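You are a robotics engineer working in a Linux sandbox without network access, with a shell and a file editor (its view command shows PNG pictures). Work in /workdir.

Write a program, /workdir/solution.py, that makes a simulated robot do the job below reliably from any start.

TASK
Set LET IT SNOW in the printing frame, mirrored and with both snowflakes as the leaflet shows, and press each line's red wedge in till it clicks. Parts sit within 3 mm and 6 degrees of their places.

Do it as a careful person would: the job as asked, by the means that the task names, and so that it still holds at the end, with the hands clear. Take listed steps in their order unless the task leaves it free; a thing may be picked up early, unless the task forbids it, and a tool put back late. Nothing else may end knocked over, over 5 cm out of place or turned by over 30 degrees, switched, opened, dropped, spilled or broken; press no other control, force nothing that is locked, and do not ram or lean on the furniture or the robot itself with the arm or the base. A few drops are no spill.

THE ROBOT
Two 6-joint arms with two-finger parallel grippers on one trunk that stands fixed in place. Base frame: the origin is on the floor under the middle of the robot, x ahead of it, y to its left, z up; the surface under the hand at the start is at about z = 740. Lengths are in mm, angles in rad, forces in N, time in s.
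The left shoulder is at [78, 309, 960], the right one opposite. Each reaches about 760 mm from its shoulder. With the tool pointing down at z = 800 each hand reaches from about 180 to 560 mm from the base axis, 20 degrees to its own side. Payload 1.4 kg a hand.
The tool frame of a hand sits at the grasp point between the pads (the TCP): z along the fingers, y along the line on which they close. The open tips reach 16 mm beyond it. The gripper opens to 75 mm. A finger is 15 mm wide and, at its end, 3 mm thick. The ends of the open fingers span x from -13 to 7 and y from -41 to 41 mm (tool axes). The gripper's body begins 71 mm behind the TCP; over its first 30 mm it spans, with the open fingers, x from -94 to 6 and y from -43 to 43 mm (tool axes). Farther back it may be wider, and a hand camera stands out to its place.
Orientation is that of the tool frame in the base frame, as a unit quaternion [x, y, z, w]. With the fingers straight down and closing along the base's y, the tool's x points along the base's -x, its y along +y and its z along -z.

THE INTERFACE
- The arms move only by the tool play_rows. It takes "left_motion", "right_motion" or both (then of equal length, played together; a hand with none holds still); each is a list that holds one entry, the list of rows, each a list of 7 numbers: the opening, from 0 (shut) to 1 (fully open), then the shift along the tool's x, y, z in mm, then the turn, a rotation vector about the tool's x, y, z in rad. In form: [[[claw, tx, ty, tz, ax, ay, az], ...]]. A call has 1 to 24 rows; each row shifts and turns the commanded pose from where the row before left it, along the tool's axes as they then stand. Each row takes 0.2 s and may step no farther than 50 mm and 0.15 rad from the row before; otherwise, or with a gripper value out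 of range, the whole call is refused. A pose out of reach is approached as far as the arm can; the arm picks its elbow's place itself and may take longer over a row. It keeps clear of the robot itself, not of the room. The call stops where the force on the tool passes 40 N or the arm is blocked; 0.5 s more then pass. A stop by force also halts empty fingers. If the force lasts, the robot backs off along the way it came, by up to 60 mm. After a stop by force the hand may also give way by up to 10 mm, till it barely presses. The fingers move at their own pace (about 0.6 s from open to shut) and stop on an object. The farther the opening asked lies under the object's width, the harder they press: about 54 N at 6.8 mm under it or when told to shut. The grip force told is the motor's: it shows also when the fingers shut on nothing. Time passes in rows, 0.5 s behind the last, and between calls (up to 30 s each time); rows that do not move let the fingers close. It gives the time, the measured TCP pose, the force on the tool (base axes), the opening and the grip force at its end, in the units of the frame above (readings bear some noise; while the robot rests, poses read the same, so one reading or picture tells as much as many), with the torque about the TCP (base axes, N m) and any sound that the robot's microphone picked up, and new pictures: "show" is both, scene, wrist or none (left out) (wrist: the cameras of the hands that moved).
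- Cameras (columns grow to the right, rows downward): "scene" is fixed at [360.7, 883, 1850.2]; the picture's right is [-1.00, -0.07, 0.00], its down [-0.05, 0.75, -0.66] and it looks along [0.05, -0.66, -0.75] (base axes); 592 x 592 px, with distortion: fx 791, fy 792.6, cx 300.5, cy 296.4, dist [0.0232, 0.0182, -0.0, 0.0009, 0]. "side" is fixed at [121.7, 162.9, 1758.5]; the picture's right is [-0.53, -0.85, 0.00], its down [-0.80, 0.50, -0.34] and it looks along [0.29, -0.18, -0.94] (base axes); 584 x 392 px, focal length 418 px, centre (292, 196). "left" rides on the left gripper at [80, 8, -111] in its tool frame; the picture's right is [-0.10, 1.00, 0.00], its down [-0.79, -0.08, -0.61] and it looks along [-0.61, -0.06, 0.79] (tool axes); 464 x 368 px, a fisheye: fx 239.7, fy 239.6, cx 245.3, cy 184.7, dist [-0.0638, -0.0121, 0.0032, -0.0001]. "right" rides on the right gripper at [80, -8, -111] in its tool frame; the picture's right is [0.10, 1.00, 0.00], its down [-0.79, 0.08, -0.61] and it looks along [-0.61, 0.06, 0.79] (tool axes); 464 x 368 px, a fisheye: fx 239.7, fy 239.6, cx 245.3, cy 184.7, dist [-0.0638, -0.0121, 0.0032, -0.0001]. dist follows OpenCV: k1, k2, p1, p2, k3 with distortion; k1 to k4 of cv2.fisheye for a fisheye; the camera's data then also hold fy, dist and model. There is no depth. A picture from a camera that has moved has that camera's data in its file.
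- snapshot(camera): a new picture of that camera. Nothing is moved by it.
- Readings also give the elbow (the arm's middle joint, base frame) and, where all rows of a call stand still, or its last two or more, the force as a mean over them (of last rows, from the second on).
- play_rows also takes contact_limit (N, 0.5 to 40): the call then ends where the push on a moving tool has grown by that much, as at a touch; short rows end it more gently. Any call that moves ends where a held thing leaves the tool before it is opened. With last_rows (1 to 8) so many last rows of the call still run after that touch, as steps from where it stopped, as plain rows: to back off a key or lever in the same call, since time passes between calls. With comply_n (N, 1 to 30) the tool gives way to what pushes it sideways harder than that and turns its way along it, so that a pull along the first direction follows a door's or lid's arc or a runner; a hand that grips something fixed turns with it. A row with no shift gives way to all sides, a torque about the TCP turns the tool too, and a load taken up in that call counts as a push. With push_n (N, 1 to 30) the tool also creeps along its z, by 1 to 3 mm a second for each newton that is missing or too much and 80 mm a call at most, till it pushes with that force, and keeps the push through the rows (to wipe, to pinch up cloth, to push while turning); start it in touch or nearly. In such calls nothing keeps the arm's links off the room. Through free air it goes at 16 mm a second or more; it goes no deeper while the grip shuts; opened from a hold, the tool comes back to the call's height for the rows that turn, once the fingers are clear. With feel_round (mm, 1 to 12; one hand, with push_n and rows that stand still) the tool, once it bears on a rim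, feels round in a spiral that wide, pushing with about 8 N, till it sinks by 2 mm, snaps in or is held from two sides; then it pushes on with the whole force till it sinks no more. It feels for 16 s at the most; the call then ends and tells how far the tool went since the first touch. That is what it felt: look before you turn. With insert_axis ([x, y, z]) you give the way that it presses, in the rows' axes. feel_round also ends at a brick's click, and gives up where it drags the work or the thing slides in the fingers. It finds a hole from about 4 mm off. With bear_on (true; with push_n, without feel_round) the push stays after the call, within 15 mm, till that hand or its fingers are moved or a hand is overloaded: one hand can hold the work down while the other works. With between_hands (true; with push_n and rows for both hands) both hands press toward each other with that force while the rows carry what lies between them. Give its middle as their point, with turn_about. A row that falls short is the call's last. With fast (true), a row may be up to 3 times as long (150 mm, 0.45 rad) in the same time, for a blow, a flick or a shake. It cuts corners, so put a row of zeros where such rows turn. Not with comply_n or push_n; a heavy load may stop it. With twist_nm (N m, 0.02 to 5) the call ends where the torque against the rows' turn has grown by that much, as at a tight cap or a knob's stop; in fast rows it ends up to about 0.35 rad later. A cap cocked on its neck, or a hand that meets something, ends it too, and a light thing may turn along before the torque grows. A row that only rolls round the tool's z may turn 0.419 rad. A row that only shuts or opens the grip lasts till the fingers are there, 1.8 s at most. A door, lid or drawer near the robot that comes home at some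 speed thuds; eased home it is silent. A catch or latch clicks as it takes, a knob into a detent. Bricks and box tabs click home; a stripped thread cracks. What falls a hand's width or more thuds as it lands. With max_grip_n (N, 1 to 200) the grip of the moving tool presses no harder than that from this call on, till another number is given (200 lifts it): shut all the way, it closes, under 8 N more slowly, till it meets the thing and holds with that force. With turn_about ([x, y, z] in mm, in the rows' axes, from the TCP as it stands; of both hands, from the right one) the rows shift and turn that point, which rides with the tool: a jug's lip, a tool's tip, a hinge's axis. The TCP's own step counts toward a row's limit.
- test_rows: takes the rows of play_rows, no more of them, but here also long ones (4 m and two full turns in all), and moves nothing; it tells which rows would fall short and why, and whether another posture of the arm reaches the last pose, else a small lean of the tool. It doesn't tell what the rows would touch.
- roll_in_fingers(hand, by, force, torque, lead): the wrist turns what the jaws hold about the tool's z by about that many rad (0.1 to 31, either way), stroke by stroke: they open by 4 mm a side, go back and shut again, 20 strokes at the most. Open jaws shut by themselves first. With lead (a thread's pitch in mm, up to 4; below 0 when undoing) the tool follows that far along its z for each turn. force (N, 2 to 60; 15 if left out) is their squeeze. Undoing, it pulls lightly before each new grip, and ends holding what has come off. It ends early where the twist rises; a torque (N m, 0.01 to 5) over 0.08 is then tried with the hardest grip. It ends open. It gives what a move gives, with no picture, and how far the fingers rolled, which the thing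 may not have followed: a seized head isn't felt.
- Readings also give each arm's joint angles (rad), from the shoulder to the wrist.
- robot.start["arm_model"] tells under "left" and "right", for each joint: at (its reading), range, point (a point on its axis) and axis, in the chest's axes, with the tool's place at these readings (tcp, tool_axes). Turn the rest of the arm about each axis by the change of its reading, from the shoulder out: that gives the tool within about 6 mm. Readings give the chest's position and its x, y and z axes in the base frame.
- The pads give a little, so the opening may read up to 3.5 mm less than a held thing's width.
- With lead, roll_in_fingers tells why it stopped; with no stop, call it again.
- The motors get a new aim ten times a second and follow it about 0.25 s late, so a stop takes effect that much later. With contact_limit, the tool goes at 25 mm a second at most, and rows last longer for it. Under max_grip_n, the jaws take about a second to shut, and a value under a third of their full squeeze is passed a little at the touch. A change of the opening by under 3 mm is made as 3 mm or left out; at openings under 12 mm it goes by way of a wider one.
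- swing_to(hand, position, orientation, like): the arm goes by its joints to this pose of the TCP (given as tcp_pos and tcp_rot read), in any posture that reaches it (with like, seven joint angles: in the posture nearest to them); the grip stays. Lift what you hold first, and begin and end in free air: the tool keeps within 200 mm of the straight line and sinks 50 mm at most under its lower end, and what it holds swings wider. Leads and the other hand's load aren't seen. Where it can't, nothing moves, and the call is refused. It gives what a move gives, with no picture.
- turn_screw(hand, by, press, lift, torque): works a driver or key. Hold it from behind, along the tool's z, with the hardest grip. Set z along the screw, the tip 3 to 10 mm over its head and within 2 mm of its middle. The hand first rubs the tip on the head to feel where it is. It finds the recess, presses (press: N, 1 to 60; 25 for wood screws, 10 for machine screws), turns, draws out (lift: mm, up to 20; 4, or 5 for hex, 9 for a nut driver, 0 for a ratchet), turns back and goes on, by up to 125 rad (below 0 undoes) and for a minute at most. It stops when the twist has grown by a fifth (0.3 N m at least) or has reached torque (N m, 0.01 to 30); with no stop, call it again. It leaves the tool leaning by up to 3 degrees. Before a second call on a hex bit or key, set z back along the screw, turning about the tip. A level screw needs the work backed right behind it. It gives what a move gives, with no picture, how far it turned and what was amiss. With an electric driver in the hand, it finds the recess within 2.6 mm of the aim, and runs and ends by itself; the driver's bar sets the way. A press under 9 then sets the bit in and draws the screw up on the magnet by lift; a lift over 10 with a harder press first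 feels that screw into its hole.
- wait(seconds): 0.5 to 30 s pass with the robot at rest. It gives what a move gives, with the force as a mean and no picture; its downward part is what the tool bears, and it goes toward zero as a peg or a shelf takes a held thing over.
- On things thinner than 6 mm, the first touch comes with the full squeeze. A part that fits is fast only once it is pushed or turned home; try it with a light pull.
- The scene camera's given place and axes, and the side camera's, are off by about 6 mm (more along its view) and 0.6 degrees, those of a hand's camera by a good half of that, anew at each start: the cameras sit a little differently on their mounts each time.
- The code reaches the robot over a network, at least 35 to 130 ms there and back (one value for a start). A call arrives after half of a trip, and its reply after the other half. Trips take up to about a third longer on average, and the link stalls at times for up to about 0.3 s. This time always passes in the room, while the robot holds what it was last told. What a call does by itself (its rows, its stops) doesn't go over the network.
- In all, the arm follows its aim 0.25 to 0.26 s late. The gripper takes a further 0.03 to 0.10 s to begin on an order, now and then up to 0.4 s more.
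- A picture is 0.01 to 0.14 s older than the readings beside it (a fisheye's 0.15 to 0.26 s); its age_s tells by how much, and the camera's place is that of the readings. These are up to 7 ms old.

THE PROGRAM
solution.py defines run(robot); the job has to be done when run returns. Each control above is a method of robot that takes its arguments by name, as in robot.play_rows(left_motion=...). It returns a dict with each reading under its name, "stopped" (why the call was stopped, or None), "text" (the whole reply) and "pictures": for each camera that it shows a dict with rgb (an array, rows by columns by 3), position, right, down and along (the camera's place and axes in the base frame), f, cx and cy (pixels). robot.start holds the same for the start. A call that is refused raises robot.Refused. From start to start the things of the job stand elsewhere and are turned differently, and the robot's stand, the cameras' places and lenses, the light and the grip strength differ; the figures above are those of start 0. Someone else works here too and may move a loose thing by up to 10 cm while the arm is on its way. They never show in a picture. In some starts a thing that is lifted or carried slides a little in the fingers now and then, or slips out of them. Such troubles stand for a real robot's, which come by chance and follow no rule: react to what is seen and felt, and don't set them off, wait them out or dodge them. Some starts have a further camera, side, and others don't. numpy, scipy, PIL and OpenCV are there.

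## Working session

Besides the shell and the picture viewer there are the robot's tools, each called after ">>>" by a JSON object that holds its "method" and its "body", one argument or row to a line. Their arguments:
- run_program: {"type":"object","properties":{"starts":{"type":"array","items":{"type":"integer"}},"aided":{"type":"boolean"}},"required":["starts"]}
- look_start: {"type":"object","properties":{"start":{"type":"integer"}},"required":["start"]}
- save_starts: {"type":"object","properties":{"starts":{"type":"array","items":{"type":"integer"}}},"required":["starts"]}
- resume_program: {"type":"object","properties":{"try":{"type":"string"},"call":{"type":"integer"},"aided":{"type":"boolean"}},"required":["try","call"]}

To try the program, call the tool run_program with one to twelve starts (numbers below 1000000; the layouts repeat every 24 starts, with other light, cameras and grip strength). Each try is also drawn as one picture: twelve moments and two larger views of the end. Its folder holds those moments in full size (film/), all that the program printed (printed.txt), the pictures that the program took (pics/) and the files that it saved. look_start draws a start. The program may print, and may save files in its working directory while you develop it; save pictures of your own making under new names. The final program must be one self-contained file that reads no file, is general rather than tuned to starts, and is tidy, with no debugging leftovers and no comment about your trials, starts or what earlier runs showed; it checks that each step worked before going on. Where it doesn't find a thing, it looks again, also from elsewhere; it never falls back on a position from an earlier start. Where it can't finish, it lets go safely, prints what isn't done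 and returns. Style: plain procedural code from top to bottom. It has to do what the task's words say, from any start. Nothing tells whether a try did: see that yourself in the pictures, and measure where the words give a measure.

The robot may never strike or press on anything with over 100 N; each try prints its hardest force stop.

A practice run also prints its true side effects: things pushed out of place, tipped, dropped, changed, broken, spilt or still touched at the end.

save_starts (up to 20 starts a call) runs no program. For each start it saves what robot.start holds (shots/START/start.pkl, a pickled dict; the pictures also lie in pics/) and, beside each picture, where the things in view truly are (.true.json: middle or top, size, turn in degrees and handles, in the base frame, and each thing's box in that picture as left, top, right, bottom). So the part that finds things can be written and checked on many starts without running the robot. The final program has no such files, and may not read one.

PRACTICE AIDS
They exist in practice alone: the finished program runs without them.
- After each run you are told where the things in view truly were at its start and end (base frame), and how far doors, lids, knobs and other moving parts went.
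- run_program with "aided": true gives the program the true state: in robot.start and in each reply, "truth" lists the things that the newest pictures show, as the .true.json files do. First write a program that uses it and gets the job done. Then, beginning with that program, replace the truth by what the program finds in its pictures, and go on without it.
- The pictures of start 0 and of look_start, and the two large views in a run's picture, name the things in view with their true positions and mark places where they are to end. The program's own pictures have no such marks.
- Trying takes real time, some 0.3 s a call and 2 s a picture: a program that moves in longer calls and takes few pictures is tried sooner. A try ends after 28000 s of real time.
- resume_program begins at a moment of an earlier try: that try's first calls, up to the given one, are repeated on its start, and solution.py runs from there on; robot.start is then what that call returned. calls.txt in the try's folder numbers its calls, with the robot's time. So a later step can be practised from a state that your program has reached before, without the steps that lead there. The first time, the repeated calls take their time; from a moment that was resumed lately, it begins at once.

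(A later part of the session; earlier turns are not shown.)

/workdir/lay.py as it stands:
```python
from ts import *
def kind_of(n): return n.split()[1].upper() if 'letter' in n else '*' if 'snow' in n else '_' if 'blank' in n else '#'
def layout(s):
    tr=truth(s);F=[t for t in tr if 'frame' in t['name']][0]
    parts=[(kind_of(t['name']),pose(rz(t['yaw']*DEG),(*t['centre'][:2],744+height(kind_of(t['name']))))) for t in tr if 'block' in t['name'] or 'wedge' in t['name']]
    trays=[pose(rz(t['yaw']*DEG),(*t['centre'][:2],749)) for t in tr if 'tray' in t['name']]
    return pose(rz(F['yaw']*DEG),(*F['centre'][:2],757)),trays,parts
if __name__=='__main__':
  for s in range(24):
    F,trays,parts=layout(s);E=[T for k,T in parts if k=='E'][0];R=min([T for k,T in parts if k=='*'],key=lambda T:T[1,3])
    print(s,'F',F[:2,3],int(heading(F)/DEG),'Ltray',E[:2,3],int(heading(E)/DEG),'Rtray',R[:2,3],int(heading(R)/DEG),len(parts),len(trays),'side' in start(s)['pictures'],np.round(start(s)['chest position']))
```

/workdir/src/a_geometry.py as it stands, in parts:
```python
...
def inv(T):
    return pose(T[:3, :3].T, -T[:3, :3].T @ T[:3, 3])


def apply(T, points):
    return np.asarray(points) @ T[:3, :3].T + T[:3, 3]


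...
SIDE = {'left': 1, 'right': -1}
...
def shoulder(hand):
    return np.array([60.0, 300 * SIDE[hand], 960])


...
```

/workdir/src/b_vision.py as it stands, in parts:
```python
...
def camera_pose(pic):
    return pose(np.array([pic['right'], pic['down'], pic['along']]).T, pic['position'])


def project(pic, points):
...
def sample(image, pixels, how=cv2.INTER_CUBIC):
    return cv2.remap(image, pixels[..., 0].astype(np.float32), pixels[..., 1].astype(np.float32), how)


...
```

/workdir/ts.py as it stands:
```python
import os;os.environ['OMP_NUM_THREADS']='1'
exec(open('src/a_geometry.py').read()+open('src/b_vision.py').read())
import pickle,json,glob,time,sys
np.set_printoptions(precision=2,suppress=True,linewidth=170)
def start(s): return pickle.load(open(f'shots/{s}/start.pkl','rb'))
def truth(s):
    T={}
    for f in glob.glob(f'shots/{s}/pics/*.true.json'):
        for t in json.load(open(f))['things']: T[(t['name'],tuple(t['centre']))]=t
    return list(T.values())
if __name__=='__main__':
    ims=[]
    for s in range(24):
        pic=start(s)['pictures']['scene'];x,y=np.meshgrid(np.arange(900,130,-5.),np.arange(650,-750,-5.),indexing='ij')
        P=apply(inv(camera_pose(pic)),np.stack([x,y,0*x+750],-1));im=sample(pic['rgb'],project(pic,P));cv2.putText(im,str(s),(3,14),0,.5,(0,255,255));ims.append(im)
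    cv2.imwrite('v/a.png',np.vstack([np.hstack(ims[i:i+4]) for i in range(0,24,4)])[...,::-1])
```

```bash
cd /workdir && cat > far.py <<'E'
from lay import *
ims=[]
for s in map(int,sys.argv[1:]):
    pic=start(s)['pictures']['scene'];k=2.2;x,y=np.meshgrid(np.arange(950,100,-k),np.arange(420,-700,-k),indexing='ij')
    P=apply(inv(camera_pose(pic)),np.stack([x,y,0*x+742],-1));im=sample(pic['rgb'],project(pic,P));im=(255*np.clip(im/np.percentile(im,99),0,1)**.8).astype(np.uint8)
    px=lambda p:(int((420-p[1])/k),int((950-p[0])/k))
    for h in SIDE:
        for r in (540,640): cv2.circle(im,px(shoulder(h)),int(r/k),(0,255,0) if h=='right' else (0,255,255),1)
    for kk,T in layout(s)[2]: cv2.putText(im,kk,px(T[:2,3]),0,.4,(255,0,255),1)
    cv2.putText(im,str(s),(3,14),0,.5,(255,255,0));ims.append(im)
cv2.imwrite('v/a.png',np.vstack([np.hstack(ims[i:i+2]) for i in range(0,len(ims),2)])[...,::-1])
E
python far.py 4 11 13 22
```

```text
(no output)
```

View /workdir/v/a.png

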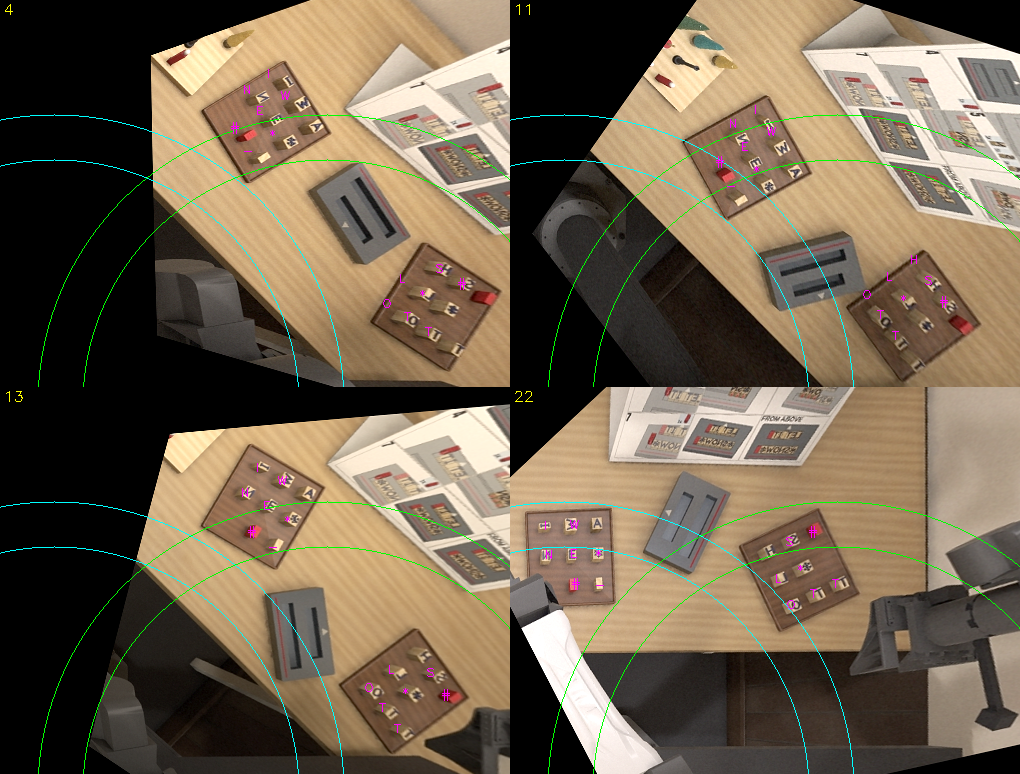

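```bash
cd /workdir; wc -l src/*.py; cat build.sh; cat src/a_geometry.py src/c_robot.py
```

```text
  149 src/a_geometry.py
  105 src/b2_search.py
  408 src/b_vision.py
  410 src/c_robot.py
  193 src/d_find.py
   35 src/dev.py
  135 src/e_plan.py
  268 src/f_job.py
   61 src/x_exp.py
   43 src/x_ins.py
    8 src/x_surv.py
   25 src/x_sys.py
 1840 total
cd /workdir && cat src/a_geometry.py src/b_vision.py src/b2_search.py src/c_robot.py src/d_find.py src/e_plan.py src/f_job.py "$@" src/dev.py > solution.py && python -c "import solution"
"""Sets LET IT SNOW in the printing frame and locks each line with its wedge.

Lengths are in mm and angles in rad; poses are 4 x 4 matrices. The hand cameras find the frame, the trays and the
parts by matching their shapes. A Kalman filter learns from those sightings how far each arm is from its readings.
"""
import cv2
import numpy as np
from scipy.ndimage import gaussian_filter1d
from scipy.spatial.transform import Rotation

DEG = np.pi / 180

# ---------------------------------------------------------------- the job and its things

# Each line from its first place to its last: '*' is a snowflake, '_' the space and '#' the wedge.
LINES = ('LET_IT#', '*SNOW*#')
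WIDTH = {'L': 16, 'E': 17, 'T': 18, 'I': 12, 'S': 18, 'N': 19, 'O': 20, 'W': 26, 'H': 19, 'A': 20,
         '*': 22, '_': 13, '#': 14}
ONE_WAY_UP = 'LETWA'
DEPTH = 24
RELIEF = 2.3
# A wedge's foot is so much narrower on each side, and tapers over that height.
TAPER = (2.6, 6)

# The frame's and the trays' origins are in the middle of their tops. Lines run from the frame's +x to its -x.
TABLE = 740
FRAME = (95, 57.5, 17)
SLOT_Y = (24, -24)
SLOT_END = (55.15, 71.45)
SLOT_SIDE = 12.3
SLOT_DEPTH = 11
TRAY = (95, 105, 9)
TRAY_RIM = 4
TRAY_DEPTH = 5


def height(kind):
    """A part's height without its raised sign. Its origin is in the middle of that top face."""
    return 19.5 if kind in '_#' else 20.5


# ---------------------------------------------------------------- poses

def rx(a):
    c, s = np.cos(a), np.sin(a)
    return np.array([[1, 0, 0], [0, c, -s], [0, s, c]])


def ry(a):
    c, s = np.cos(a), np.sin(a)
    return np.array([[c, 0, s], [0, 1, 0], [-s, 0, c]])


def rz(a):
    c, s = np.cos(a), np.sin(a)
    return np.array([[c, -s, 0], [s, c, 0], [0, 0, 1]])


def pose(turn, place=(0, 0, 0)):
    T = np.eye(4)
    T[:3, :3], T[:3, 3] = turn, place
    return T


def shift(x, y, z):
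    return pose(np.eye(3), (x, y, z))


def raised(T, z):
    return shift(0, 0, z) @ T


def inv(T):
    return pose(T[:3, :3].T, -T[:3, :3].T @ T[:3, 3])


def apply(T, points):
    return np.asarray(points) @ T[:3, :3].T + T[:3, 3]


def twist(step):
    return pose(Rotation.from_rotvec(step[3:]).as_matrix(), step[:3])


def between(A, B):
    """The shift and rotation vector, in A's axes, that lead from A to B."""
    D = inv(A) @ B
    return np.r_[D[:3, 3], Rotation.from_matrix(D[:3, :3]).as_rotvec()]


def heading(T):
    return np.arctan2(T[1, 0], T[0, 0])


def wrap(angle):
    return (angle + np.pi) % (2 * np.pi) - np.pi


# ---------------------------------------------------------------- the arms' kinematics

SIDE = {'left': 1, 'right': -1}
DOWN = np.diag([-1.0, 1, -1])
LOW_STOP = np.array([-2.6, -1.53, 0.3, -1.53, -1.53, -2.06])
HIGH_STOP = np.array([2.6, 2.06, 3.05, 1.53, 1.53, 2.06])
WRIST_TO_TCP = np.array([44, 0, 166.27])
CAMERA = np.array([80, 0, -111])


def shoulder(hand):
    return np.array([60.0, 300 * SIDE[hand], 960])


def forward(hand, q):
    """The tool's pose at the angles q: base, shoulder, elbow, wrist pitch, wrist side and roll."""
    R = rz(q[0])
    p = shoulder(hand) + R @ [20, 0, 0]
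    for angle, link in ((q[1], [0, 0, 264]), (q[2] - np.pi / 2, [245, 0, 60]), (q[3] - np.pi / 2, [0, 0, -74])):
        R = R @ ry(angle)
        p = p + R @ link
    R = R @ rx(q[4]) @ rz(q[5]) @ DOWN
    return pose(R, p + R @ WRIST_TO_TCP)


def inverse(hand, T):
    """The angles for a tool pose, or for an array of them; for one too far, those of the arm stretched toward it."""
    x, y, z = np.moveaxis(T[..., :3, 3] - T[..., :3, :3] @ WRIST_TO_TCP - shoulder(hand), -1, 0)
    base = np.arctan2(y, x)
    M = np.moveaxis(T[..., :3, :3] @ DOWN, (-2, -1), (0, 1))
    ahead, across = np.cos(base) * M[0] + np.sin(base) * M[1], np.cos(base) * M[1] - np.sin(base) * M[0]
    pitch = np.arctan2(ahead[2], M[2, 2])
    r, z = np.hypot(x, y) - 20 + 74 * np.sin(pitch), z + 74 * np.cos(pitch)
    a, b, d = 264, np.hypot(245, 60), np.hypot(r, z)
    upper = np.arctan2(r, z) - np.arccos(np.clip((a * a + d * d - b * b) / (2 * a * d), -1, 1))
    elbow = np.pi - np.arccos(np.clip((a * a + b * b - d * d) / (2 * a * b), -1, 1)) + np.arctan2(60, 245)
    return np.stack([base, upper, elbow, pitch + np.pi - upper - elbow, -np.arcsin(across[2]),
                     np.arctan2(across[0], across[1])], -1)


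def jacobian(hand, q, point=(0, 0, 0)):
    """How each joint shifts a point of the tool and turns the tool, in the base's axes."""
    T = forward(hand, q)
    J = np.zeros((6, 6))
    for i, step in enumerate(np.eye(6) * 1e-5):
        U = forward(hand, q + step)
        turn = U[:3, :3] @ T[:3, :3].T
        J[:, i] = np.r_[apply(U, point) - apply(T, point), turn[2, 1], turn[0, 2], turn[1, 0]] / 1e-5
    return J


# ---------------------------------------------------------------- what is known of the arms and the things

# An arm's true angles are its readings, plus a fixed offset, a part that wanders as it moves, backlash and sag.
OFFSET, WANDER, BACKLASH, SAG, STAND = slice(0, 6), slice(6, 12), slice(12, 18), slice(18, 24), slice(24, 27)
ARM_MEAN = np.r_[np.zeros(12), np.full(6, 0.002), np.zeros(9)]
ARM_SPREAD = np.r_[0.015, 0.015, 0.015, 0.03, 0.03, 0.04, np.full(6, 0.004), np.full(6, 0.002),
                   0, 0.004, 0.004, 0.01, 0.01, 0, 2, 2, 2]

# How far a command has to lead each joint to move it up or down against its friction, and the joints' stiffness.
LAG = {1: np.array([9, 22, 16, 25, 19, 18]) / 1000, -1: np.array([9, 34, 21, 25, 20, 19]) / 1000}
STIFFNESS = np.array([80, 80, 80, 10, 10, 10]) * 1000

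STATE = {}
ARMS = {}
THINGS = {}


def add_unknowns(mean, spread):
    n, m = len(STATE['mean']), len(mean)
    STATE['mean'] = np.r_[STATE['mean'], mean]
    STATE['cov'] = np.pad(STATE['cov'], (0, m)) + np.diag(np.r_[np.zeros(n), np.square(spread)])
    return np.arange(n, n + m)


def read_pose(reply, hand):
    return pose(Rotation.from_quat(reply[hand + '_tcp_rot']).as_matrix(), reply[hand + '_tcp_pos'])


def read_angles(reply, hand):
    """The motors' angles: the coarse joint readings, refined by the reading of the tool's pose."""
    j, s = np.round(np.array(reply[hand + '_joint angles']) / DEG, 1) * DEG, -SIDE[hand]
    q = np.array([s * j[0], j[1], j[3], j[4], s * (np.pi / 2 - j[5]), -s * j[6]])
    T, trust = forward(hand, q), 1 / np.array([0.15, 0.15, 0.15, 0.001, 0.001, 0.001])
    off = np.kron(np.eye(2), T[:3, :3]) @ between(T, read_pose(reply, hand)) * trust
    J = jacobian(hand, q) * trust[:, None]
    return q + np.linalg.solve(J.T @ J + np.eye(6) / 0.0005 ** 2, J.T @ off)


def levers(hand, q):
    return -jacobian(hand, q, (-44, 0, -130))[2] / 100 - [0, 4, 2.5, 0, 0, 0]


def begin(robot):
    STATE.update(robot=robot, mean=np.zeros(0), cov=np.zeros((0, 0)), clicks=0, working=None)
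    THINGS.clear()
    for hand in SIDE:
        T = read_pose(robot.start, hand)
        ARMS[hand] = {'index': add_unknowns(ARM_MEAN, ARM_SPREAD), 'aim': T, 'read': inverse(hand, T),
                      'play': np.zeros(6), 'claw': 1.0, 'lost': False, 'held': None, 'barred': [], 'blur': 0.9,
                      'mount': inv(T) @ camera_pose(robot.start['pictures'][hand]),
                      'lag': {way: LAG[way].copy() for way in LAG}}
    take_readings(robot.start)


def take_readings(reply):
    for hand, arm in ARMS.items():
        read = read_angles(reply, hand)
        moved = read - arm['read']
        arm.update(read=read, play=np.clip(arm['play'] + moved / 0.006, -1, 1), levers=levers(hand, read),
                   opening=reply[hand + '_width'], force=np.array(reply[hand + '_force']))
        keep = np.exp(-0.01 - 2 * abs(moved) - np.linalg.norm(moved))
        i = arm['index'][WANDER]
        STATE['mean'][i] *= keep
        STATE['cov'][i] *= keep[:, None]
        STATE['cov'][:, i] *= keep
        STATE['cov'][i, i] += ARM_SPREAD[WANDER] ** 2 * (1 - keep ** 2)


def angles(hand, mean=None):
    """The arm's true angles, as far as they are known."""
    arm = ARMS[hand]
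    x = (STATE['mean'] if mean is None else mean)[arm['index']]
    return arm['read'] + x[OFFSET] + x[WANDER] - x[BACKLASH] * arm['play'] + x[SAG] * arm['levers']


def tool(hand, mean=None):
    """The tool's true pose, as far as it is known."""
    mean = STATE['mean'] if mean is None else mean
    return shift(*mean[ARMS[hand]['index'][STAND]]) @ forward(hand, angles(hand, mean))


def angles_for(hand, T):
    return inverse(hand, shift(*-STATE['mean'][ARMS[hand]['index'][STAND]]) @ T)


def readings_for(hand, q, play):
    """What the arm will read at these true angles, with its backlash taken up that way."""
    x = STATE['mean'][ARMS[hand]['index']]
    keep = np.exp(-np.linalg.norm(q - angles(hand)))
    return q - x[OFFSET] - x[WANDER] * keep + x[BACKLASH] * play - x[SAG] * levers(hand, q)


def note(name, kind, T, spread):
    """Enters a thing that rests level at the pose T, forgetting where it was before."""
    if name not in THINGS:
        THINGS[name] = {'index': add_unknowns(np.zeros(3), np.zeros(3))}
    THINGS[name].update(kind=kind, z=T[2, 3], where='loose')
    i = THINGS[name]['index']
    STATE['mean'][i] = T[0, 3], T[1, 3], heading(T)
    STATE['cov'][i] = STATE['cov'][:, i] = 0
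    loosen(name, spread)


def loosen(name, spread):
    i = THINGS[name]['index']
    STATE['cov'][i, i] += np.array([spread[0], spread[0], spread[1]]) ** 2


def place_of(name, mean=None):
    thing = THINGS[name]
    if thing['where'] == 'set':
        return place_of('frame', mean) @ thing['seat']
    x, y, turn = (STATE['mean'] if mean is None else mean)[thing['index']]
    return pose(rz(turn), (x, y, thing['z']))


def part_doubt(T):
    """The covariance of what a fit gets wrong of a part at T in the camera's axes, mostly along the line of sight."""
    sight = T[:3, :3].T @ T[:3, 3] / np.linalg.norm(T[:3, 3])
    doubt = np.diag(np.array([0.2, 0.2, 0.2, 2 * DEG, 2 * DEG, 0.4 * DEG]) ** 2)
    doubt[:3, :3] += np.outer(sight, sight) * (np.linalg.norm(T[:3, 3]) / 100) ** 4
    return doubt


def expect(hand, name):
    """A thing's expected pose in the camera's axes, how that depends on the unknowns, and its covariance."""
    def view(mean):
        return inv(tool(hand, mean) @ ARMS[hand]['mount']) @ place_of(name, mean)

    T, J = view(STATE['mean']), np.zeros((6, len(STATE['mean'])))
    for i in np.r_[ARMS[hand]['index'], THINGS[name]['index']]:
        mean = STATE['mean'].copy()
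        mean[i] += 1e-5
        J[:, i] = between(T, view(mean)) / 1e-5
    if THINGS[name]['kind'] in WIDTH:
        doubt = part_doubt(T)
    else:
        doubt = np.diag(np.array([0.15, 0.1, 0.2, 0.1 * DEG, 0.1 * DEG, 0.05 * DEG]) ** 2)
    return T, J, J @ STATE['cov'] @ J.T + doubt


def learn(expected, J, spread, found, info):
    """Updates the unknowns with a pose that was fitted under the expectation, and that fit's information."""
    gain = STATE['cov'] @ J.T @ np.linalg.inv(spread)
    STATE['mean'] += gain @ between(expected, found)
    cov = STATE['cov'] - gain @ (spread - np.linalg.inv(info + np.linalg.inv(spread))) @ gain.T
    STATE['cov'] = (cov + cov.T) / 2


def surprise(expected, spread, found):
    step = between(expected, found)
    return step @ np.linalg.solve(spread, step)


# ---------------------------------------------------------------- moving

def rows_through(arm, commands, longest):
    """The rows that lead through these commanded poses, none more than so many times a row's limit."""
    aim, rows = arm['aim'], []
    for goal in commands:
        step = between(aim, goal)
        size = max(np.linalg.norm(step[:3]) / 49, np.linalg.norm(step[3:]) / 0.148) / longest
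        for left in range(int(size) + 1, 0, -1):
            step = between(aim, goal) / left
            aim = aim @ twist(step)
            rows.append([float(v) for v in (arm['claw'], *step)])
    return rows


def play(hand, commands, **options):
    """Sends the arm through these commanded angles. Raises InterruptedError if the robot stops short of them."""
    arm = ARMS[hand]
    goals = [forward(hand, np.clip(q, LOW_STOP, HIGH_STOP)) for q in commands]
    rows = rows_through(arm, goals, 1)
    for first in range(0, len(rows), 24):
        reply = STATE['robot'].play_rows(**{hand + '_motion': [rows[first:first + 24]]}, **options)
        take_readings(reply)
        STATE['clicks'] += 'click' in reply['text']
        if reply['stopped'] or 'out of reach' in reply['text']:
            arm.update(aim=read_pose(reply, hand), lost=True)
            raise InterruptedError(reply['stopped'] or 'out of reach')
    arm['aim'] = goals[-1]


def lag(arm, way):
    """How far each command has to lead its joint to move it that way; for no way, the middle of the dead band."""
    up, down = arm['lag'][1], arm['lag'][-1]
    return np.where(way > 0, up, np.where(way < 0, -down, (up - down) / 2))


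def follow(hand, path, free=True):
    """Moves through a list of true angles, one to a row, with each command leading its joint by its friction."""
    arm = ARMS[hand]
    here, slack, commands = angles(hand), arm['play'], []
    steps = np.diff([here] + list(path), axis=0)
    began = arm['read']
    for q, step in zip(path, steps):
        way = np.sign(step) * (abs(step) > 0.0003)
        slack = np.where(way, way, slack)
        goal = readings_for(hand, q, slack)
        commands.append(goal + lag(arm, way))
    play(hand, commands + [commands[-1], goal + lag(arm, 0 * way)])
    for j in np.flatnonzero((way * (arm['read'] - began) > 0.015) & (abs(steps[-1]) < 0.05) & free):
        arm['lag'][way[j]][j] += np.clip(0.4 * way[j] * (goal - arm['read'])[j], -0.003, 0.003)


def line_to(start, goal, pace):
    """Poses along the straight line to goal, pace mm apart."""
    step = between(start, goal)
    n = int(max(np.linalg.norm(step[:3]) / pace, np.linalg.norm(step[3:]) / 0.012 / pace)) + 1
    return [start @ twist(step * (i + 1) / n) for i in range(n)]


def glide(hand, goal, pace=6):
    follow(hand, [angles_for(hand, T) for T in line_to(tool(hand), goal, pace)])


def swing_path(hand, start, goal):
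    """Angles that carry the tool over a low arc to goal, with the wrist taking the way round that it can."""
    a, b, way = angles_for(hand, start), angles_for(hand, goal), goal[:3, 3] - start[:3, 3]
    n = int(max(np.linalg.norm(way) / 35, abs(b - a).sum() / 0.16)) + 2
    path = []
    for share in np.sin(np.arange(1, n + 1) / n * np.pi / 2):
        arc = [0, 0, min(n - 2, 12) * np.sin(share * np.pi)]
        path.append(angles_for(hand, pose(forward(hand, a + (b - a) * share)[:3, :3], start[:3, 3] + way * share + arc)))
    return path


def swing(hand, goal):
    if ARMS[hand]['lost']:
        resync(hand)
    follow(hand, swing_path(hand, tool(hand), goal))


def can_go(hand, *goals):
    """Asks the robot whether the arm can swing through these poses without meeting its limits or the robot's body."""
    commands = []
    for start, goal in zip((tool(hand),) + goals, goals):
        path = swing_path(hand, start, goal)
        commands += [forward(hand, readings_for(hand, q, 0)) for q in path[::-(len(path) // 4 + 2)][::-1]]
    reply = STATE['robot'].test_rows(**{hand + '_motion': [rows_through(ARMS[hand], commands, 20)]})
    if any('fall short' in key for key in reply):
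        ARMS[hand]['barred'].append(goals[-1])
        return False
    return True


def strain(hand, T):
    """How hard a tool pose, or each of an array, is for an arm: 0 if it is easy, infinite if it is out of range."""
    q = angles_for(hand, T) - STATE['mean'][ARMS[hand]['index'][OFFSET]]
    room = np.minimum(q - LOW_STOP, HIGH_STOP - q)[..., [0, 1, 3, 4, 5]].min(-1)
    camera = T[..., :3, :] @ np.r_[CAMERA, 1]
    shortfalls = ((1.15 - q[..., 2]) / 0.3, (0.35 - room) / 0.15, (q[..., 2] - 2.5) / 0.2, (200 - camera[..., 0]) / 30,
                  -(T[..., 1, 3] * SIDE[hand] + 100) / 100)
    possible = (q[..., 2] > 0.55) & (room > 0.06)
    for B in ARMS[hand]['barred']:
        possible &= np.linalg.norm((T - B)[..., :3, :] * [100, 100, 100, 1], axis=(-2, -1)) > 27
    return np.where(possible, sum(np.maximum(s, 0) ** 2 for s in shortfalls), np.inf)


def miss(hand, goal, point):
    """How far a point of the tool and the tool's turn are from the goal, in the goal's own level axes."""
    now, level = tool(hand), level_axes(goal)
    turn = Rotation.from_matrix(goal[:3, :3] @ now[:3, :3].T).as_rotvec()
    return np.r_[level.T @ (apply(goal, point) - apply(now, point)), level.T @ turn]


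def level_axes(T):
    """Axes with z up and y along the line on which the fingers close."""
    return rz(np.arctan2(-T[0, 1], T[1, 1]))


def settle(hand, goal, allowed, point=(0, 0, 16)):
    """Nudges single joints past their friction till the tool is as near the goal as allowed."""
    arm, axes = ARMS[hand], np.kron(np.eye(2), level_axes(goal).T)
    extra = np.zeros(6)
    for _ in range(10):
        off = miss(hand, goal, point) / allowed
        if abs(off).max() < 1 or np.linalg.norm(arm['force']) > 4:
            break
        J = axes @ jacobian(hand, angles(hand), point) / allowed[:, None]
        scatter = ((J * [0.0018, 0.003, 0.003, 0.002, 0.0015, 0.002]) ** 2).sum(0)
        options = []
        for chosen in np.unpackbits(np.arange(1, 64, dtype=np.uint8)[:, None], axis=1)[:, 2:]:
            A = J * chosen
            step = np.linalg.solve(A.T @ A + 300 * np.eye(6), A.T @ off)
            options.append((((off - A @ step) ** 2).sum() + 300 * step @ step + scatter @ chosen, step))
        cost, step = min(options, key=lambda option: option[0])
        if cost > off @ off:
            break
        way, began = np.sign(step) * (abs(step) > 1e-6), arm['read']
        pulse = began + lag(arm, way) + step + way * extra
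        play(hand, [pulse, pulse, began + step + lag(arm, 0 * way)])
        short = way * (step - arm['read'] + began)
        extra += np.where(short > 0.7 * abs(step), 0.003, np.clip(0.5 * short, -0.004, 0.004))
    return abs(miss(hand, goal, point) / allowed).max() < 1


def bearing(hand, T, point, force):
    """The angles to ask for so that the tool, held up at T, presses on a point of it with that force."""
    q = angles_for(hand, T)
    return q + jacobian(hand, q, point)[:3].T @ force / STIFFNESS


def ease(hand):
    """Takes the push off the tool and leaves it where it is."""
    arm = ARMS[hand]
    play(hand, [arm['read'] + lag(arm, np.zeros(6))] * 2)


def set_fingers(hand, opening, **options):
    arm = ARMS[hand]
    arm['claw'] = opening / 75
    play(hand, [inverse(hand, arm['aim'])] * 2, **options)


def resync(hand):
    """After a stop the commanded pose is uncertain; a swing to the present pose, in free air, fixes it again."""
    T = forward(hand, ARMS[hand]['read'])
    take_readings(STATE['robot'].swing_to(hand=hand, position=T[:3, 3].tolist(),
                                          orientation=Rotation.from_matrix(T[:3, :3]).as_quat().tolist()))
    ARMS[hand].update(aim=T, lost=False)


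def park(hand):
    swing(hand, pose(rz(0.3 * SIDE[hand]) @ DOWN, (300, 390 * SIDE[hand], 900)))


def take_turn(hand):
    """Parks the other arm, so that this one has the table to itself."""
    if STATE['working'] not in (None, hand):
        park(STATE['working'])
    STATE['working'] = hand


# ---------------------------------------------------------------- looking

def snap(hand):
    return STATE['robot'].snapshot(camera=hand)['pictures'][hand]


def part_view(hand, name):
    """A part's pose in the camera's axes."""
    arm = ARMS[hand]
    if arm['held'] == name:
        return inv(arm['mount']) @ arm['grip']
    return inv(tool(hand) @ arm['mount']) @ place_of(name)


def shown_height(name):
    return height(THINGS[name]['kind']) - SLOT_DEPTH * (THINGS[name]['where'] == 'set')


def unhidden(hand, pic, name):
    """The pixels in which neither the fingers nor other parts get in the way of this thing."""
    arm = ARMS[hand]
    clear = clear_view(pic, inv(arm['mount']), arm['opening'])
    others = np.ones_like(clear)
    parts = [n for n, t in THINGS.items() if t['kind'] in WIDTH and (t['where'] in ('loose', 'set') or n == arm['held'])]
    views = {n: part_view(hand, n) for n in parts}
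    for n in sorted(parts, key=lambda n: -np.linalg.norm(views[n][:3, 3])):
        corners = apply(views[n], part_corners(THINGS[n]['kind'], shown_height(n)))
        if corners[:, 2].min() > 20:
            hull = cv2.convexHull(np.int32(project(pic, corners) * 8))
            cv2.fillConvexPoly(others, hull, int(n == name), shift=3)
            if n != name:
                cv2.polylines(others, [hull], True, 0, 3, shift=3)
    return clear & others


def see_plate(hand, pic, name, start=None):
    expected, J, spread = expect(hand, name)
    fit = fit_plate(pic, unhidden(hand, pic, name), THINGS[name]['kind'], expected, spread, start)
    trace('plate', name, fit and (round(fit[2], 2), round(surprise(expected, spread, fit[0]), 1), between(expected, fit[0]) * UNITS))
    if fit is None or fit[2] < 0.65 or surprise(expected, spread, fit[0]) > 60:
        return False
    learn(expected, J, spread, *fit[:2])
    return True


def track_part(hand, pic, name, expected, spread):
    """Fits a part near where it is expected, searching as far as the spread asks."""
    kind, clear, tall = THINGS[name]['kind'], unhidden(hand, pic, name), shown_height(name)
    reach = np.clip(3 * np.sqrt(spread[:3, :3].diagonal().max()) * pic['f'] / np.linalg.norm(expected[:3, 3]), 4, 30)
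    start, likeness = slide_part(pic, clear, kind, expected, tall, int(reach))
    fit = fit_part(pic, clear, kind, expected, spread, ARMS[hand]['blur'], start, tall) if likeness > 0.4 else None
    trace('part', name, round(likeness, 2), fit and (round(fit[2], 2), round(surprise(expected, spread, fit[0]), 1), between(expected, fit[0]) * UNITS))
    return fit if fit and fit[2] < 0.25 and surprise(expected, spread, fit[0]) < 60 else None


def see_part(hand, pic, name):
    expected, J, spread = expect(hand, name)
    fit = track_part(hand, pic, name, expected, spread)
    if fit:
        learn(expected, J, spread, *fit[:2])
    return bool(fit)


def see_held(hand, pic):
    """Checks how the part sits in the fingers, and takes a clear change as a slide. Tells whether it slid."""
    arm = ARMS[hand]
    expected = inv(arm['mount']) @ arm['grip']
    axes = np.kron(np.eye(2), arm['grip'][:3, :3].T)
    spread = axes @ np.diag(np.array([3, 0.5, 3, 0.5 * DEG, 6 * DEG, 0.5 * DEG]) ** 2) @ axes.T
    fit = track_part(hand, pic, arm['held'], expected, spread)
    if fit is None or surprise(expected, part_doubt(expected) + spread / 16, fit[0]) < 12:
        return False
    trace('SLID', between(expected, fit[0]) * UNITS)
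    arm['grip'] = arm['mount'] @ fit[0]
    return True
```

```bash
cd /workdir; cat src/f_job.py src/dev.py
```

```text
# ---------------------------------------------------------------- the job

def let_go(hand, opening):
    ease(hand)
    set_fingers(hand, opening)
    ARMS[hand]['held'] = None
    glide(hand, raised(tool(hand), HOVER), 8)


def pick(hand, name, G):
    """Takes a loose part with the grasp G. Tells whether it is held; one that isn't where it was is marked gone."""
    arm, kind = ARMS[hand], THINGS[name]['kind']
    arm['claw'] = opening_for(kind, G) / 75
    swing(hand, raised(place_of(name) @ G, HOVER))
    pic = snap(hand)
    for plate in plates():
        if plate != 'frame' and outside(plate, place_of(name)[:3, 3]) < 0:
            see_plate(hand, pic, plate)
    if not see_part(hand, pic, name):
        THINGS[name]['where'] = 'gone'
        return False
    glide(hand, raised(place_of(name) @ G, 20), 8)
    allowed = np.array([1.5, 2, 1.1, 2 * DEG, 2.5 * DEG, 2.5 * DEG])
    for attempt in range(5):
        if not see_part(hand, snap(hand), name):
            glide(hand, raised(tool(hand), HOVER), 8)
            THINGS[name]['where'] = 'gone'
            return False
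        off = miss(hand, place_of(name) @ G, (0, 0, 16))
        trace('pick off', off * UNITS)
        if (abs(off) < (1.2 + 0.2 * attempt) * allowed).all():
            break
        if attempt == 0:
            glide(hand, place_of(name) @ G, 4)
        settle(hand, place_of(name) @ G, allowed)
    held = inv(place_of(name)) @ tool(hand)
    quarters = pose(rz(np.round(heading(level_axes4(G)) / (np.pi / 2)) * np.pi / 2))
    held = inv(quarters) @ held
    arm['grip'] = inv(quarters @ pose(ry(np.arctan2(held[2, 0], -held[0, 0])) @ DOWN, held[:3, 3] * [1, 0, 1]))
    set_fingers(hand, 0, max_grip_n=40)
    trace('width', arm['opening'], between(inv(G), arm['grip']) * UNITS)
    if abs(arm['opening'] + 1 - (opening_for(kind, G) - 19)) > 3:
        let_go(hand, opening_for(kind, G))
        return False
    arm['held'], THINGS[name]['where'] = name, 'held'
    glide(hand, raised(tool(hand), HOVER), 8)
    return True


def level_axes4(G):
    return pose(level_axes(G))


def set_down(hand, T):
    """Puts the held part down at a resting place, unless a look from above shows that something has changed."""
    arm, name = ARMS[hand], ARMS[hand]['held']
    kind, before = THINGS[name]['kind'], set(loose_parts())
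    swing(hand, raised(T, HOVER) @ inv(arm['grip']))
    pic = snap(hand)
    slid = see_held(hand, pic)
    for plate in plates():
        if outside(plate, T[:3, 3]) < 70:
            see_plate(hand, pic, plate)
    take_stock(hand, pic, T[:3, 3], 70)
    if slid or set(loose_parts()) - before:
        return
    goal, foot = T @ inv(arm['grip']), apply(arm['grip'], (0, 0, -height(kind)))
    glide(hand, raised(goal, 6))
    for push in (1.5, 3, 4.5):
        follow(hand, [bearing(hand, raised(goal, 6 - 6 * share), foot, [0, 0, -push * share])
                      for share in np.linspace(0 if push < 2 else 0.9, 1, 5)[1:]], False)
        trace('put', arm['force'], between(T, tool(hand) @ arm['grip']) * UNITS)
        if (tool(hand) @ arm['grip'])[2, 3] < T[2, 3] + 1.5:
            break
    note(name, kind, levelled(tool(hand) @ arm['grip'], T[2, 3]), (2, 0.05))
    let_go(hand, opening_for(kind, inv(arm['grip'])))
    if not see_part(hand, snap(hand), name):
        THINGS[name]['where'] = 'gone'


def set_parts(line):
    return [name for name, thing in THINGS.items() if thing['where'] == 'set' and thing['seat'][1, 3] * SLOT_Y[line] > 0]


def free_end(line):
    """Where along its slot the parts of a line that are set so far end."""
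    return min([THINGS[n]['seat'][0, 3] - WIDTH[THINGS[n]['kind']] / 2 for n in set_parts(line)] + [SLOT_END[line]])


def insert(hand, line, seat, side):
    """Sets the held part in its seat: leans it, dips its low edge into the slot, sweeps that to the wall, rights
    the part, lowers it and slides it up to its neighbour. Where a step fails, the part stays in the hand."""
    arm, name = ARMS[hand], ARMS[hand]['held']
    kind, edge = THINGS[name]['kind'], low_edge(seat, side)[:3, 3]
    over = overhang(kind, seat, inv(arm['grip'])) if set_parts(line) else -9
    first, last = free_end(line) - WIDTH[kind] / 2 - max(over, 0), WIDTH[kind] / 2 - SLOT_END[line]
    entry = max(first - 6, (first + last) / 2) - seat[0, 3]
    point = apply(arm['grip'] @ inv(seat), edge)

    def goal(*stage):
        return place_of('frame') @ slot_pose(seat, side, *stage) @ inv(arm['grip'])

    def edge_now():
        along, across, rise = apply(inv(place_of('frame')) @ tool(hand), point) - edge
        trace('edge', np.array([along, 0.3 - side * across, rise]), Rotation.from_matrix((inv(place_of('frame')) @ tool(hand) @ arm['grip'] @ inv(seat))[:3, :3]).as_rotvec() / DEG * [-side, 1, 1], 'F', place_of('frame')[:3, :3].T @ arm['force'] * [-1, -side, 1])
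        return along, -side * across, rise

    def press(start, *legs):
        """Moves through stages of (along, gap, rise, lean) and a push (along, to the wall, down), in so many rows."""
        path = []
        for rows, *end in legs:
            for stage in np.linspace(start, end, rows + 1)[1:]:
                push = place_of('frame')[:3, :3] @ (stage[4:] * [1, side, -1])
                path.append(bearing(hand, goal(*stage[:4]), point, push))
            start = end
        follow(hand, path, False)
        return start

    swing(hand, goal(entry, 4.5, HOVER + 10, LEAN))
    pic, was = snap(hand), place_of('frame')
    if not find_plate(hand, pic, 'frame'):
        if not look_over('frame', [hand]):
            survey()
        return
    trace('insert', kind, 'over', round(over, 1), 'entry', round(entry, 1), 'tilt', round(np.arcsin(-arm['grip'][0, 2]) / DEG), angles(hand))
    if see_held(hand, pic) or apart(was, place_of('frame')) > 20:
        return
    glide(hand, goal(entry, 4.5, 28, LEAN), 8)
    see_plate(hand, snap(hand), 'frame')
    glide(hand, goal(entry, 4.5, 15, LEAN), 4)
    allowed = np.array([1.1 if kind == '#' else 1.6, 1.5, 2, 1.5 * DEG, 2 * DEG, 0.7 * DEG])
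    for attempt in range(4):
        settle(hand, goal(entry, 4.5, 15, LEAN), allowed, point)
        pic = snap(hand)
        sure = see_plate(hand, pic, 'frame') and not see_held(hand, pic)
        edge_now()
        if not sure or (abs(miss(hand, goal(entry, 4.5, 15, LEAN), point)) < (1.3 + 0.2 * attempt) * allowed).all():
            break
    else:
        sure = False
    if sure:
        stage = press((entry, 4.5, 15, LEAN, 0, 0, 0), (5, entry, 4.5, 8, LEAN, 0, 0, 1.5))
        sure = edge_now()[2] < 10.2
    if sure:
        stage = press(stage, (5, entry, 0, 7.5, LEAN, 0, 3, 1.5), (7, entry, 0, 4.5, 2 * DEG, 0, 2, 2),
                      (4, entry, 0, 0, 0, 0, 0.5, 3))
        sure = see_plate(hand, snap(hand), 'frame') and edge_now()[2] < (8 if kind == '#' else 3.5)
    if not sure:
        trace('RETRY')
        ease(hand)
        glide(hand, raised(tool(hand), HOVER), 6)
        return
    if kind == '#':
        clicks = STATE['clicks']
        for push in (8, 14, 20, 26, 33):
            stage = press(stage, (4, entry, 0, 0, 0, 0, 0, push))
            edge_now()
            if STATE['clicks'] > clicks:
                break
        press(stage, (4, entry, 0, 0, 0, 0, 0, 2))
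    else:
        end = (0, 0.3, 1.5, 0, 2.5, 0, 0) if over < -0.5 else (-over - 2, 0.3, 1.5, 0, 0, 0, 0)
        press(stage, (2, entry, 0.3, 1.5, 0, 0, 0, 0), (5, *end))
    along = min(edge_now()[0], 0)
    end = seat[0, 3] + along + WIDTH[kind] / 2
    for other in sorted(set_parts(line), key=lambda n: THINGS[n]['seat'][0, 3]):
        half = WIDTH[THINGS[other]['kind']] / 2
        THINGS[other]['seat'][0, 3] = max(THINGS[other]['seat'][0, 3], end + half)
        end = THINGS[other]['seat'][0, 3] + half
    THINGS[name].update(where='set', seat=shift(along, 0, 0) @ seat)
    let_go(hand, 42)
    loosen('frame', (0.3, 0.002))
    see_set(hand, snap(hand), name)


def see_set(hand, pic, name):
    """Checks that a part stands in its slot, and measures how far along."""
    if not see_plate(hand, pic, 'frame'):
        return False
    expected = part_view(hand, name)
    fit = track_part(hand, pic, name, expected, np.diag(np.array([3, 0.4, 0.4, DEG, DEG, DEG]) ** 2))
    if fit:
        THINGS[name]['seat'] = THINGS[name]['seat'] @ shift(between(expected, fit[0])[0], 0, 0)
    return bool(fit)


def search(middle):
    """Looks for parts around a place, from several sides."""
    for around in (0, 0.8, -0.8):
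        hand, pic = look_at(np.array([middle[0], middle[1], TABLE + 10]), around)
        if hand:
            for name in plates():
                if outside(name, middle) < 60:
                    find_plate(hand, pic, name)
            take_stock(hand, pic, middle, 170)


def recover():
    """After a stop: rises clear, and finds out whether the part is still held."""
    hand = STATE['working']
    arm = ARMS[hand]
    dropped_at = tool(hand)[:3, 3]
    try:
        glide(hand, raised(tool(hand), 50), 10)
    except InterruptedError:
        pass
    resync(hand)
    if arm['held'] and arm['opening'] < 8:
        THINGS[arm['held']]['where'], arm['held'] = 'gone', None
        search(dropped_at)


def set_part(line, place):
    """Brings a part of the right kind into a place of a line. Tells whether it is there."""
    kind, seat, surveys = LINES[line][place], seat_of(line, place), 0
    for _ in range(24):
        if len(set_parts(line)) > place:
            return True
        if 'frame' not in plates():
            return False
        try:
            hand = STATE['working']
            if ARMS[hand]['held']:
                cost, T, side = best_delivery(hand, seat)
                goal = (place_of('frame') @ T if side else T) @ inv(ARMS[hand]['grip'])
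                trace('--- deliver', round(cost, 1), side, goal[:3, 3])
                if cost == np.inf:
                    return False
                if not can_go(hand, raised(goal, HOVER), goal):
                    continue
                if side:
                    insert(hand, line, T, side)
                else:
                    set_down(hand, T)
                continue
            options = [(*best_pick(name, seat), name) for name in loose_parts() if THINGS[name]['kind'] == kind]
            cost, hand, G, name = min(options, key=lambda option: option[0], default=(np.inf, None, None, None))
            trace('===== pick', kind, name, hand, round(cost, 1))
            if cost < np.inf:
                take_turn(hand)
                goal = place_of(name) @ G
                if can_go(hand, raised(goal, HOVER), goal) and not pick(hand, name, G):
                    search(goal[:3, 3])
            elif surveys < 1:
                surveys += 1
                survey()
            else:
                return False
        except InterruptedError as stop:
            trace('STOP', stop)
            recover()
    return len(set_parts(line)) > place


def run(robot):
    begin(robot)
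    survey()
    for n, t in THINGS.items():
        if t['where'] == 'loose': trace('HAVE', n, place_of(n)[:3, 3], int(heading(place_of(n)) / DEG))
    for line, signs in enumerate(LINES):
        for place, kind in enumerate(signs):
            if not set_part(line, place):
                print(f'Not done: line {line + 1} from place {place + 1} on.')
                park(STATE['working'])
                return
    park(STATE['working'])
import pickle, time
np.set_printoptions(precision=2, suppress=True, linewidth=200)
UNITS = np.array([1, 1, 1, 1 / DEG, 1 / DEG, 1 / DEG])
LOG = []
TEXT = []
def trace(*a):
    TEXT.append(f'[{len(LOG)}] ' + ' '.join(str(x).replace('np.float64', '').replace('array', '') for x in a))
class Spy:
    def __init__(s, robot): s.r = robot; s.start = robot.start; s.Refused = robot.Refused
    def __getattr__(s, n):
        def f(**kw):
            r = getattr(s.r, n)(**kw); LOG.append((n, kw, r))
            odd = [l for l in r['text'].split('\n') if not l.startswith(('left_', 'right_', 'chest', 'clock', 'stops so', 'stopped', 'left joints', 'right joints', 'truth')) and l.strip() and '.png' not in l]
            odd = [l for l in odd if l not in ('taken', 'every row is in reach')]
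            if r['stopped'] or odd: trace('REPLY', r['stopped'], str(odd)[:200])
            return r
        return f
_run = run
def run(robot):
    LOG.clear(); TEXT.clear(); CASES.clear()
    try: _run(Spy(robot))
    except Exception:
        import traceback; trace(traceback.format_exc()); print(traceback.format_exc())
    finally:
        open('trace.txt', 'w').write('\n'.join(TEXT)); pickle.dump((robot.start, LOG, CASES), open('log.pkl', 'wb')); print('calls', len(LOG), 'cpu', round(time.process_time()))
CASES = []
_track, _plate = track_part, fit_plate
def track_part(hand, pic, name, expected, spread, *a, **k):
    fit = _track(hand, pic, name, expected, spread, *a, **k)
    CASES.append(dict(what='held' if ARMS[hand]['held'] == name else THINGS[name]['where'], n=len(LOG), pic=pic, clear=np.packbits(unhidden(hand, pic, name)), kind=THINGS[name]['kind'], guess=expected, spread=spread, blur=ARMS[hand]['blur'], tall=shown_height(name), fit=fit, mount=ARMS[hand]['mount']))
    return fit
def fit_plate(pic, clear, kind, guess, spread, start=None):
    fit = _plate(pic, clear, kind, guess, spread, start)
    CASES.append(dict(what='plate', n=len(LOG), pic=pic, clear=np.packbits(clear), kind=kind, guess=guess, spread=spread, fit=fit))
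    return fit
```

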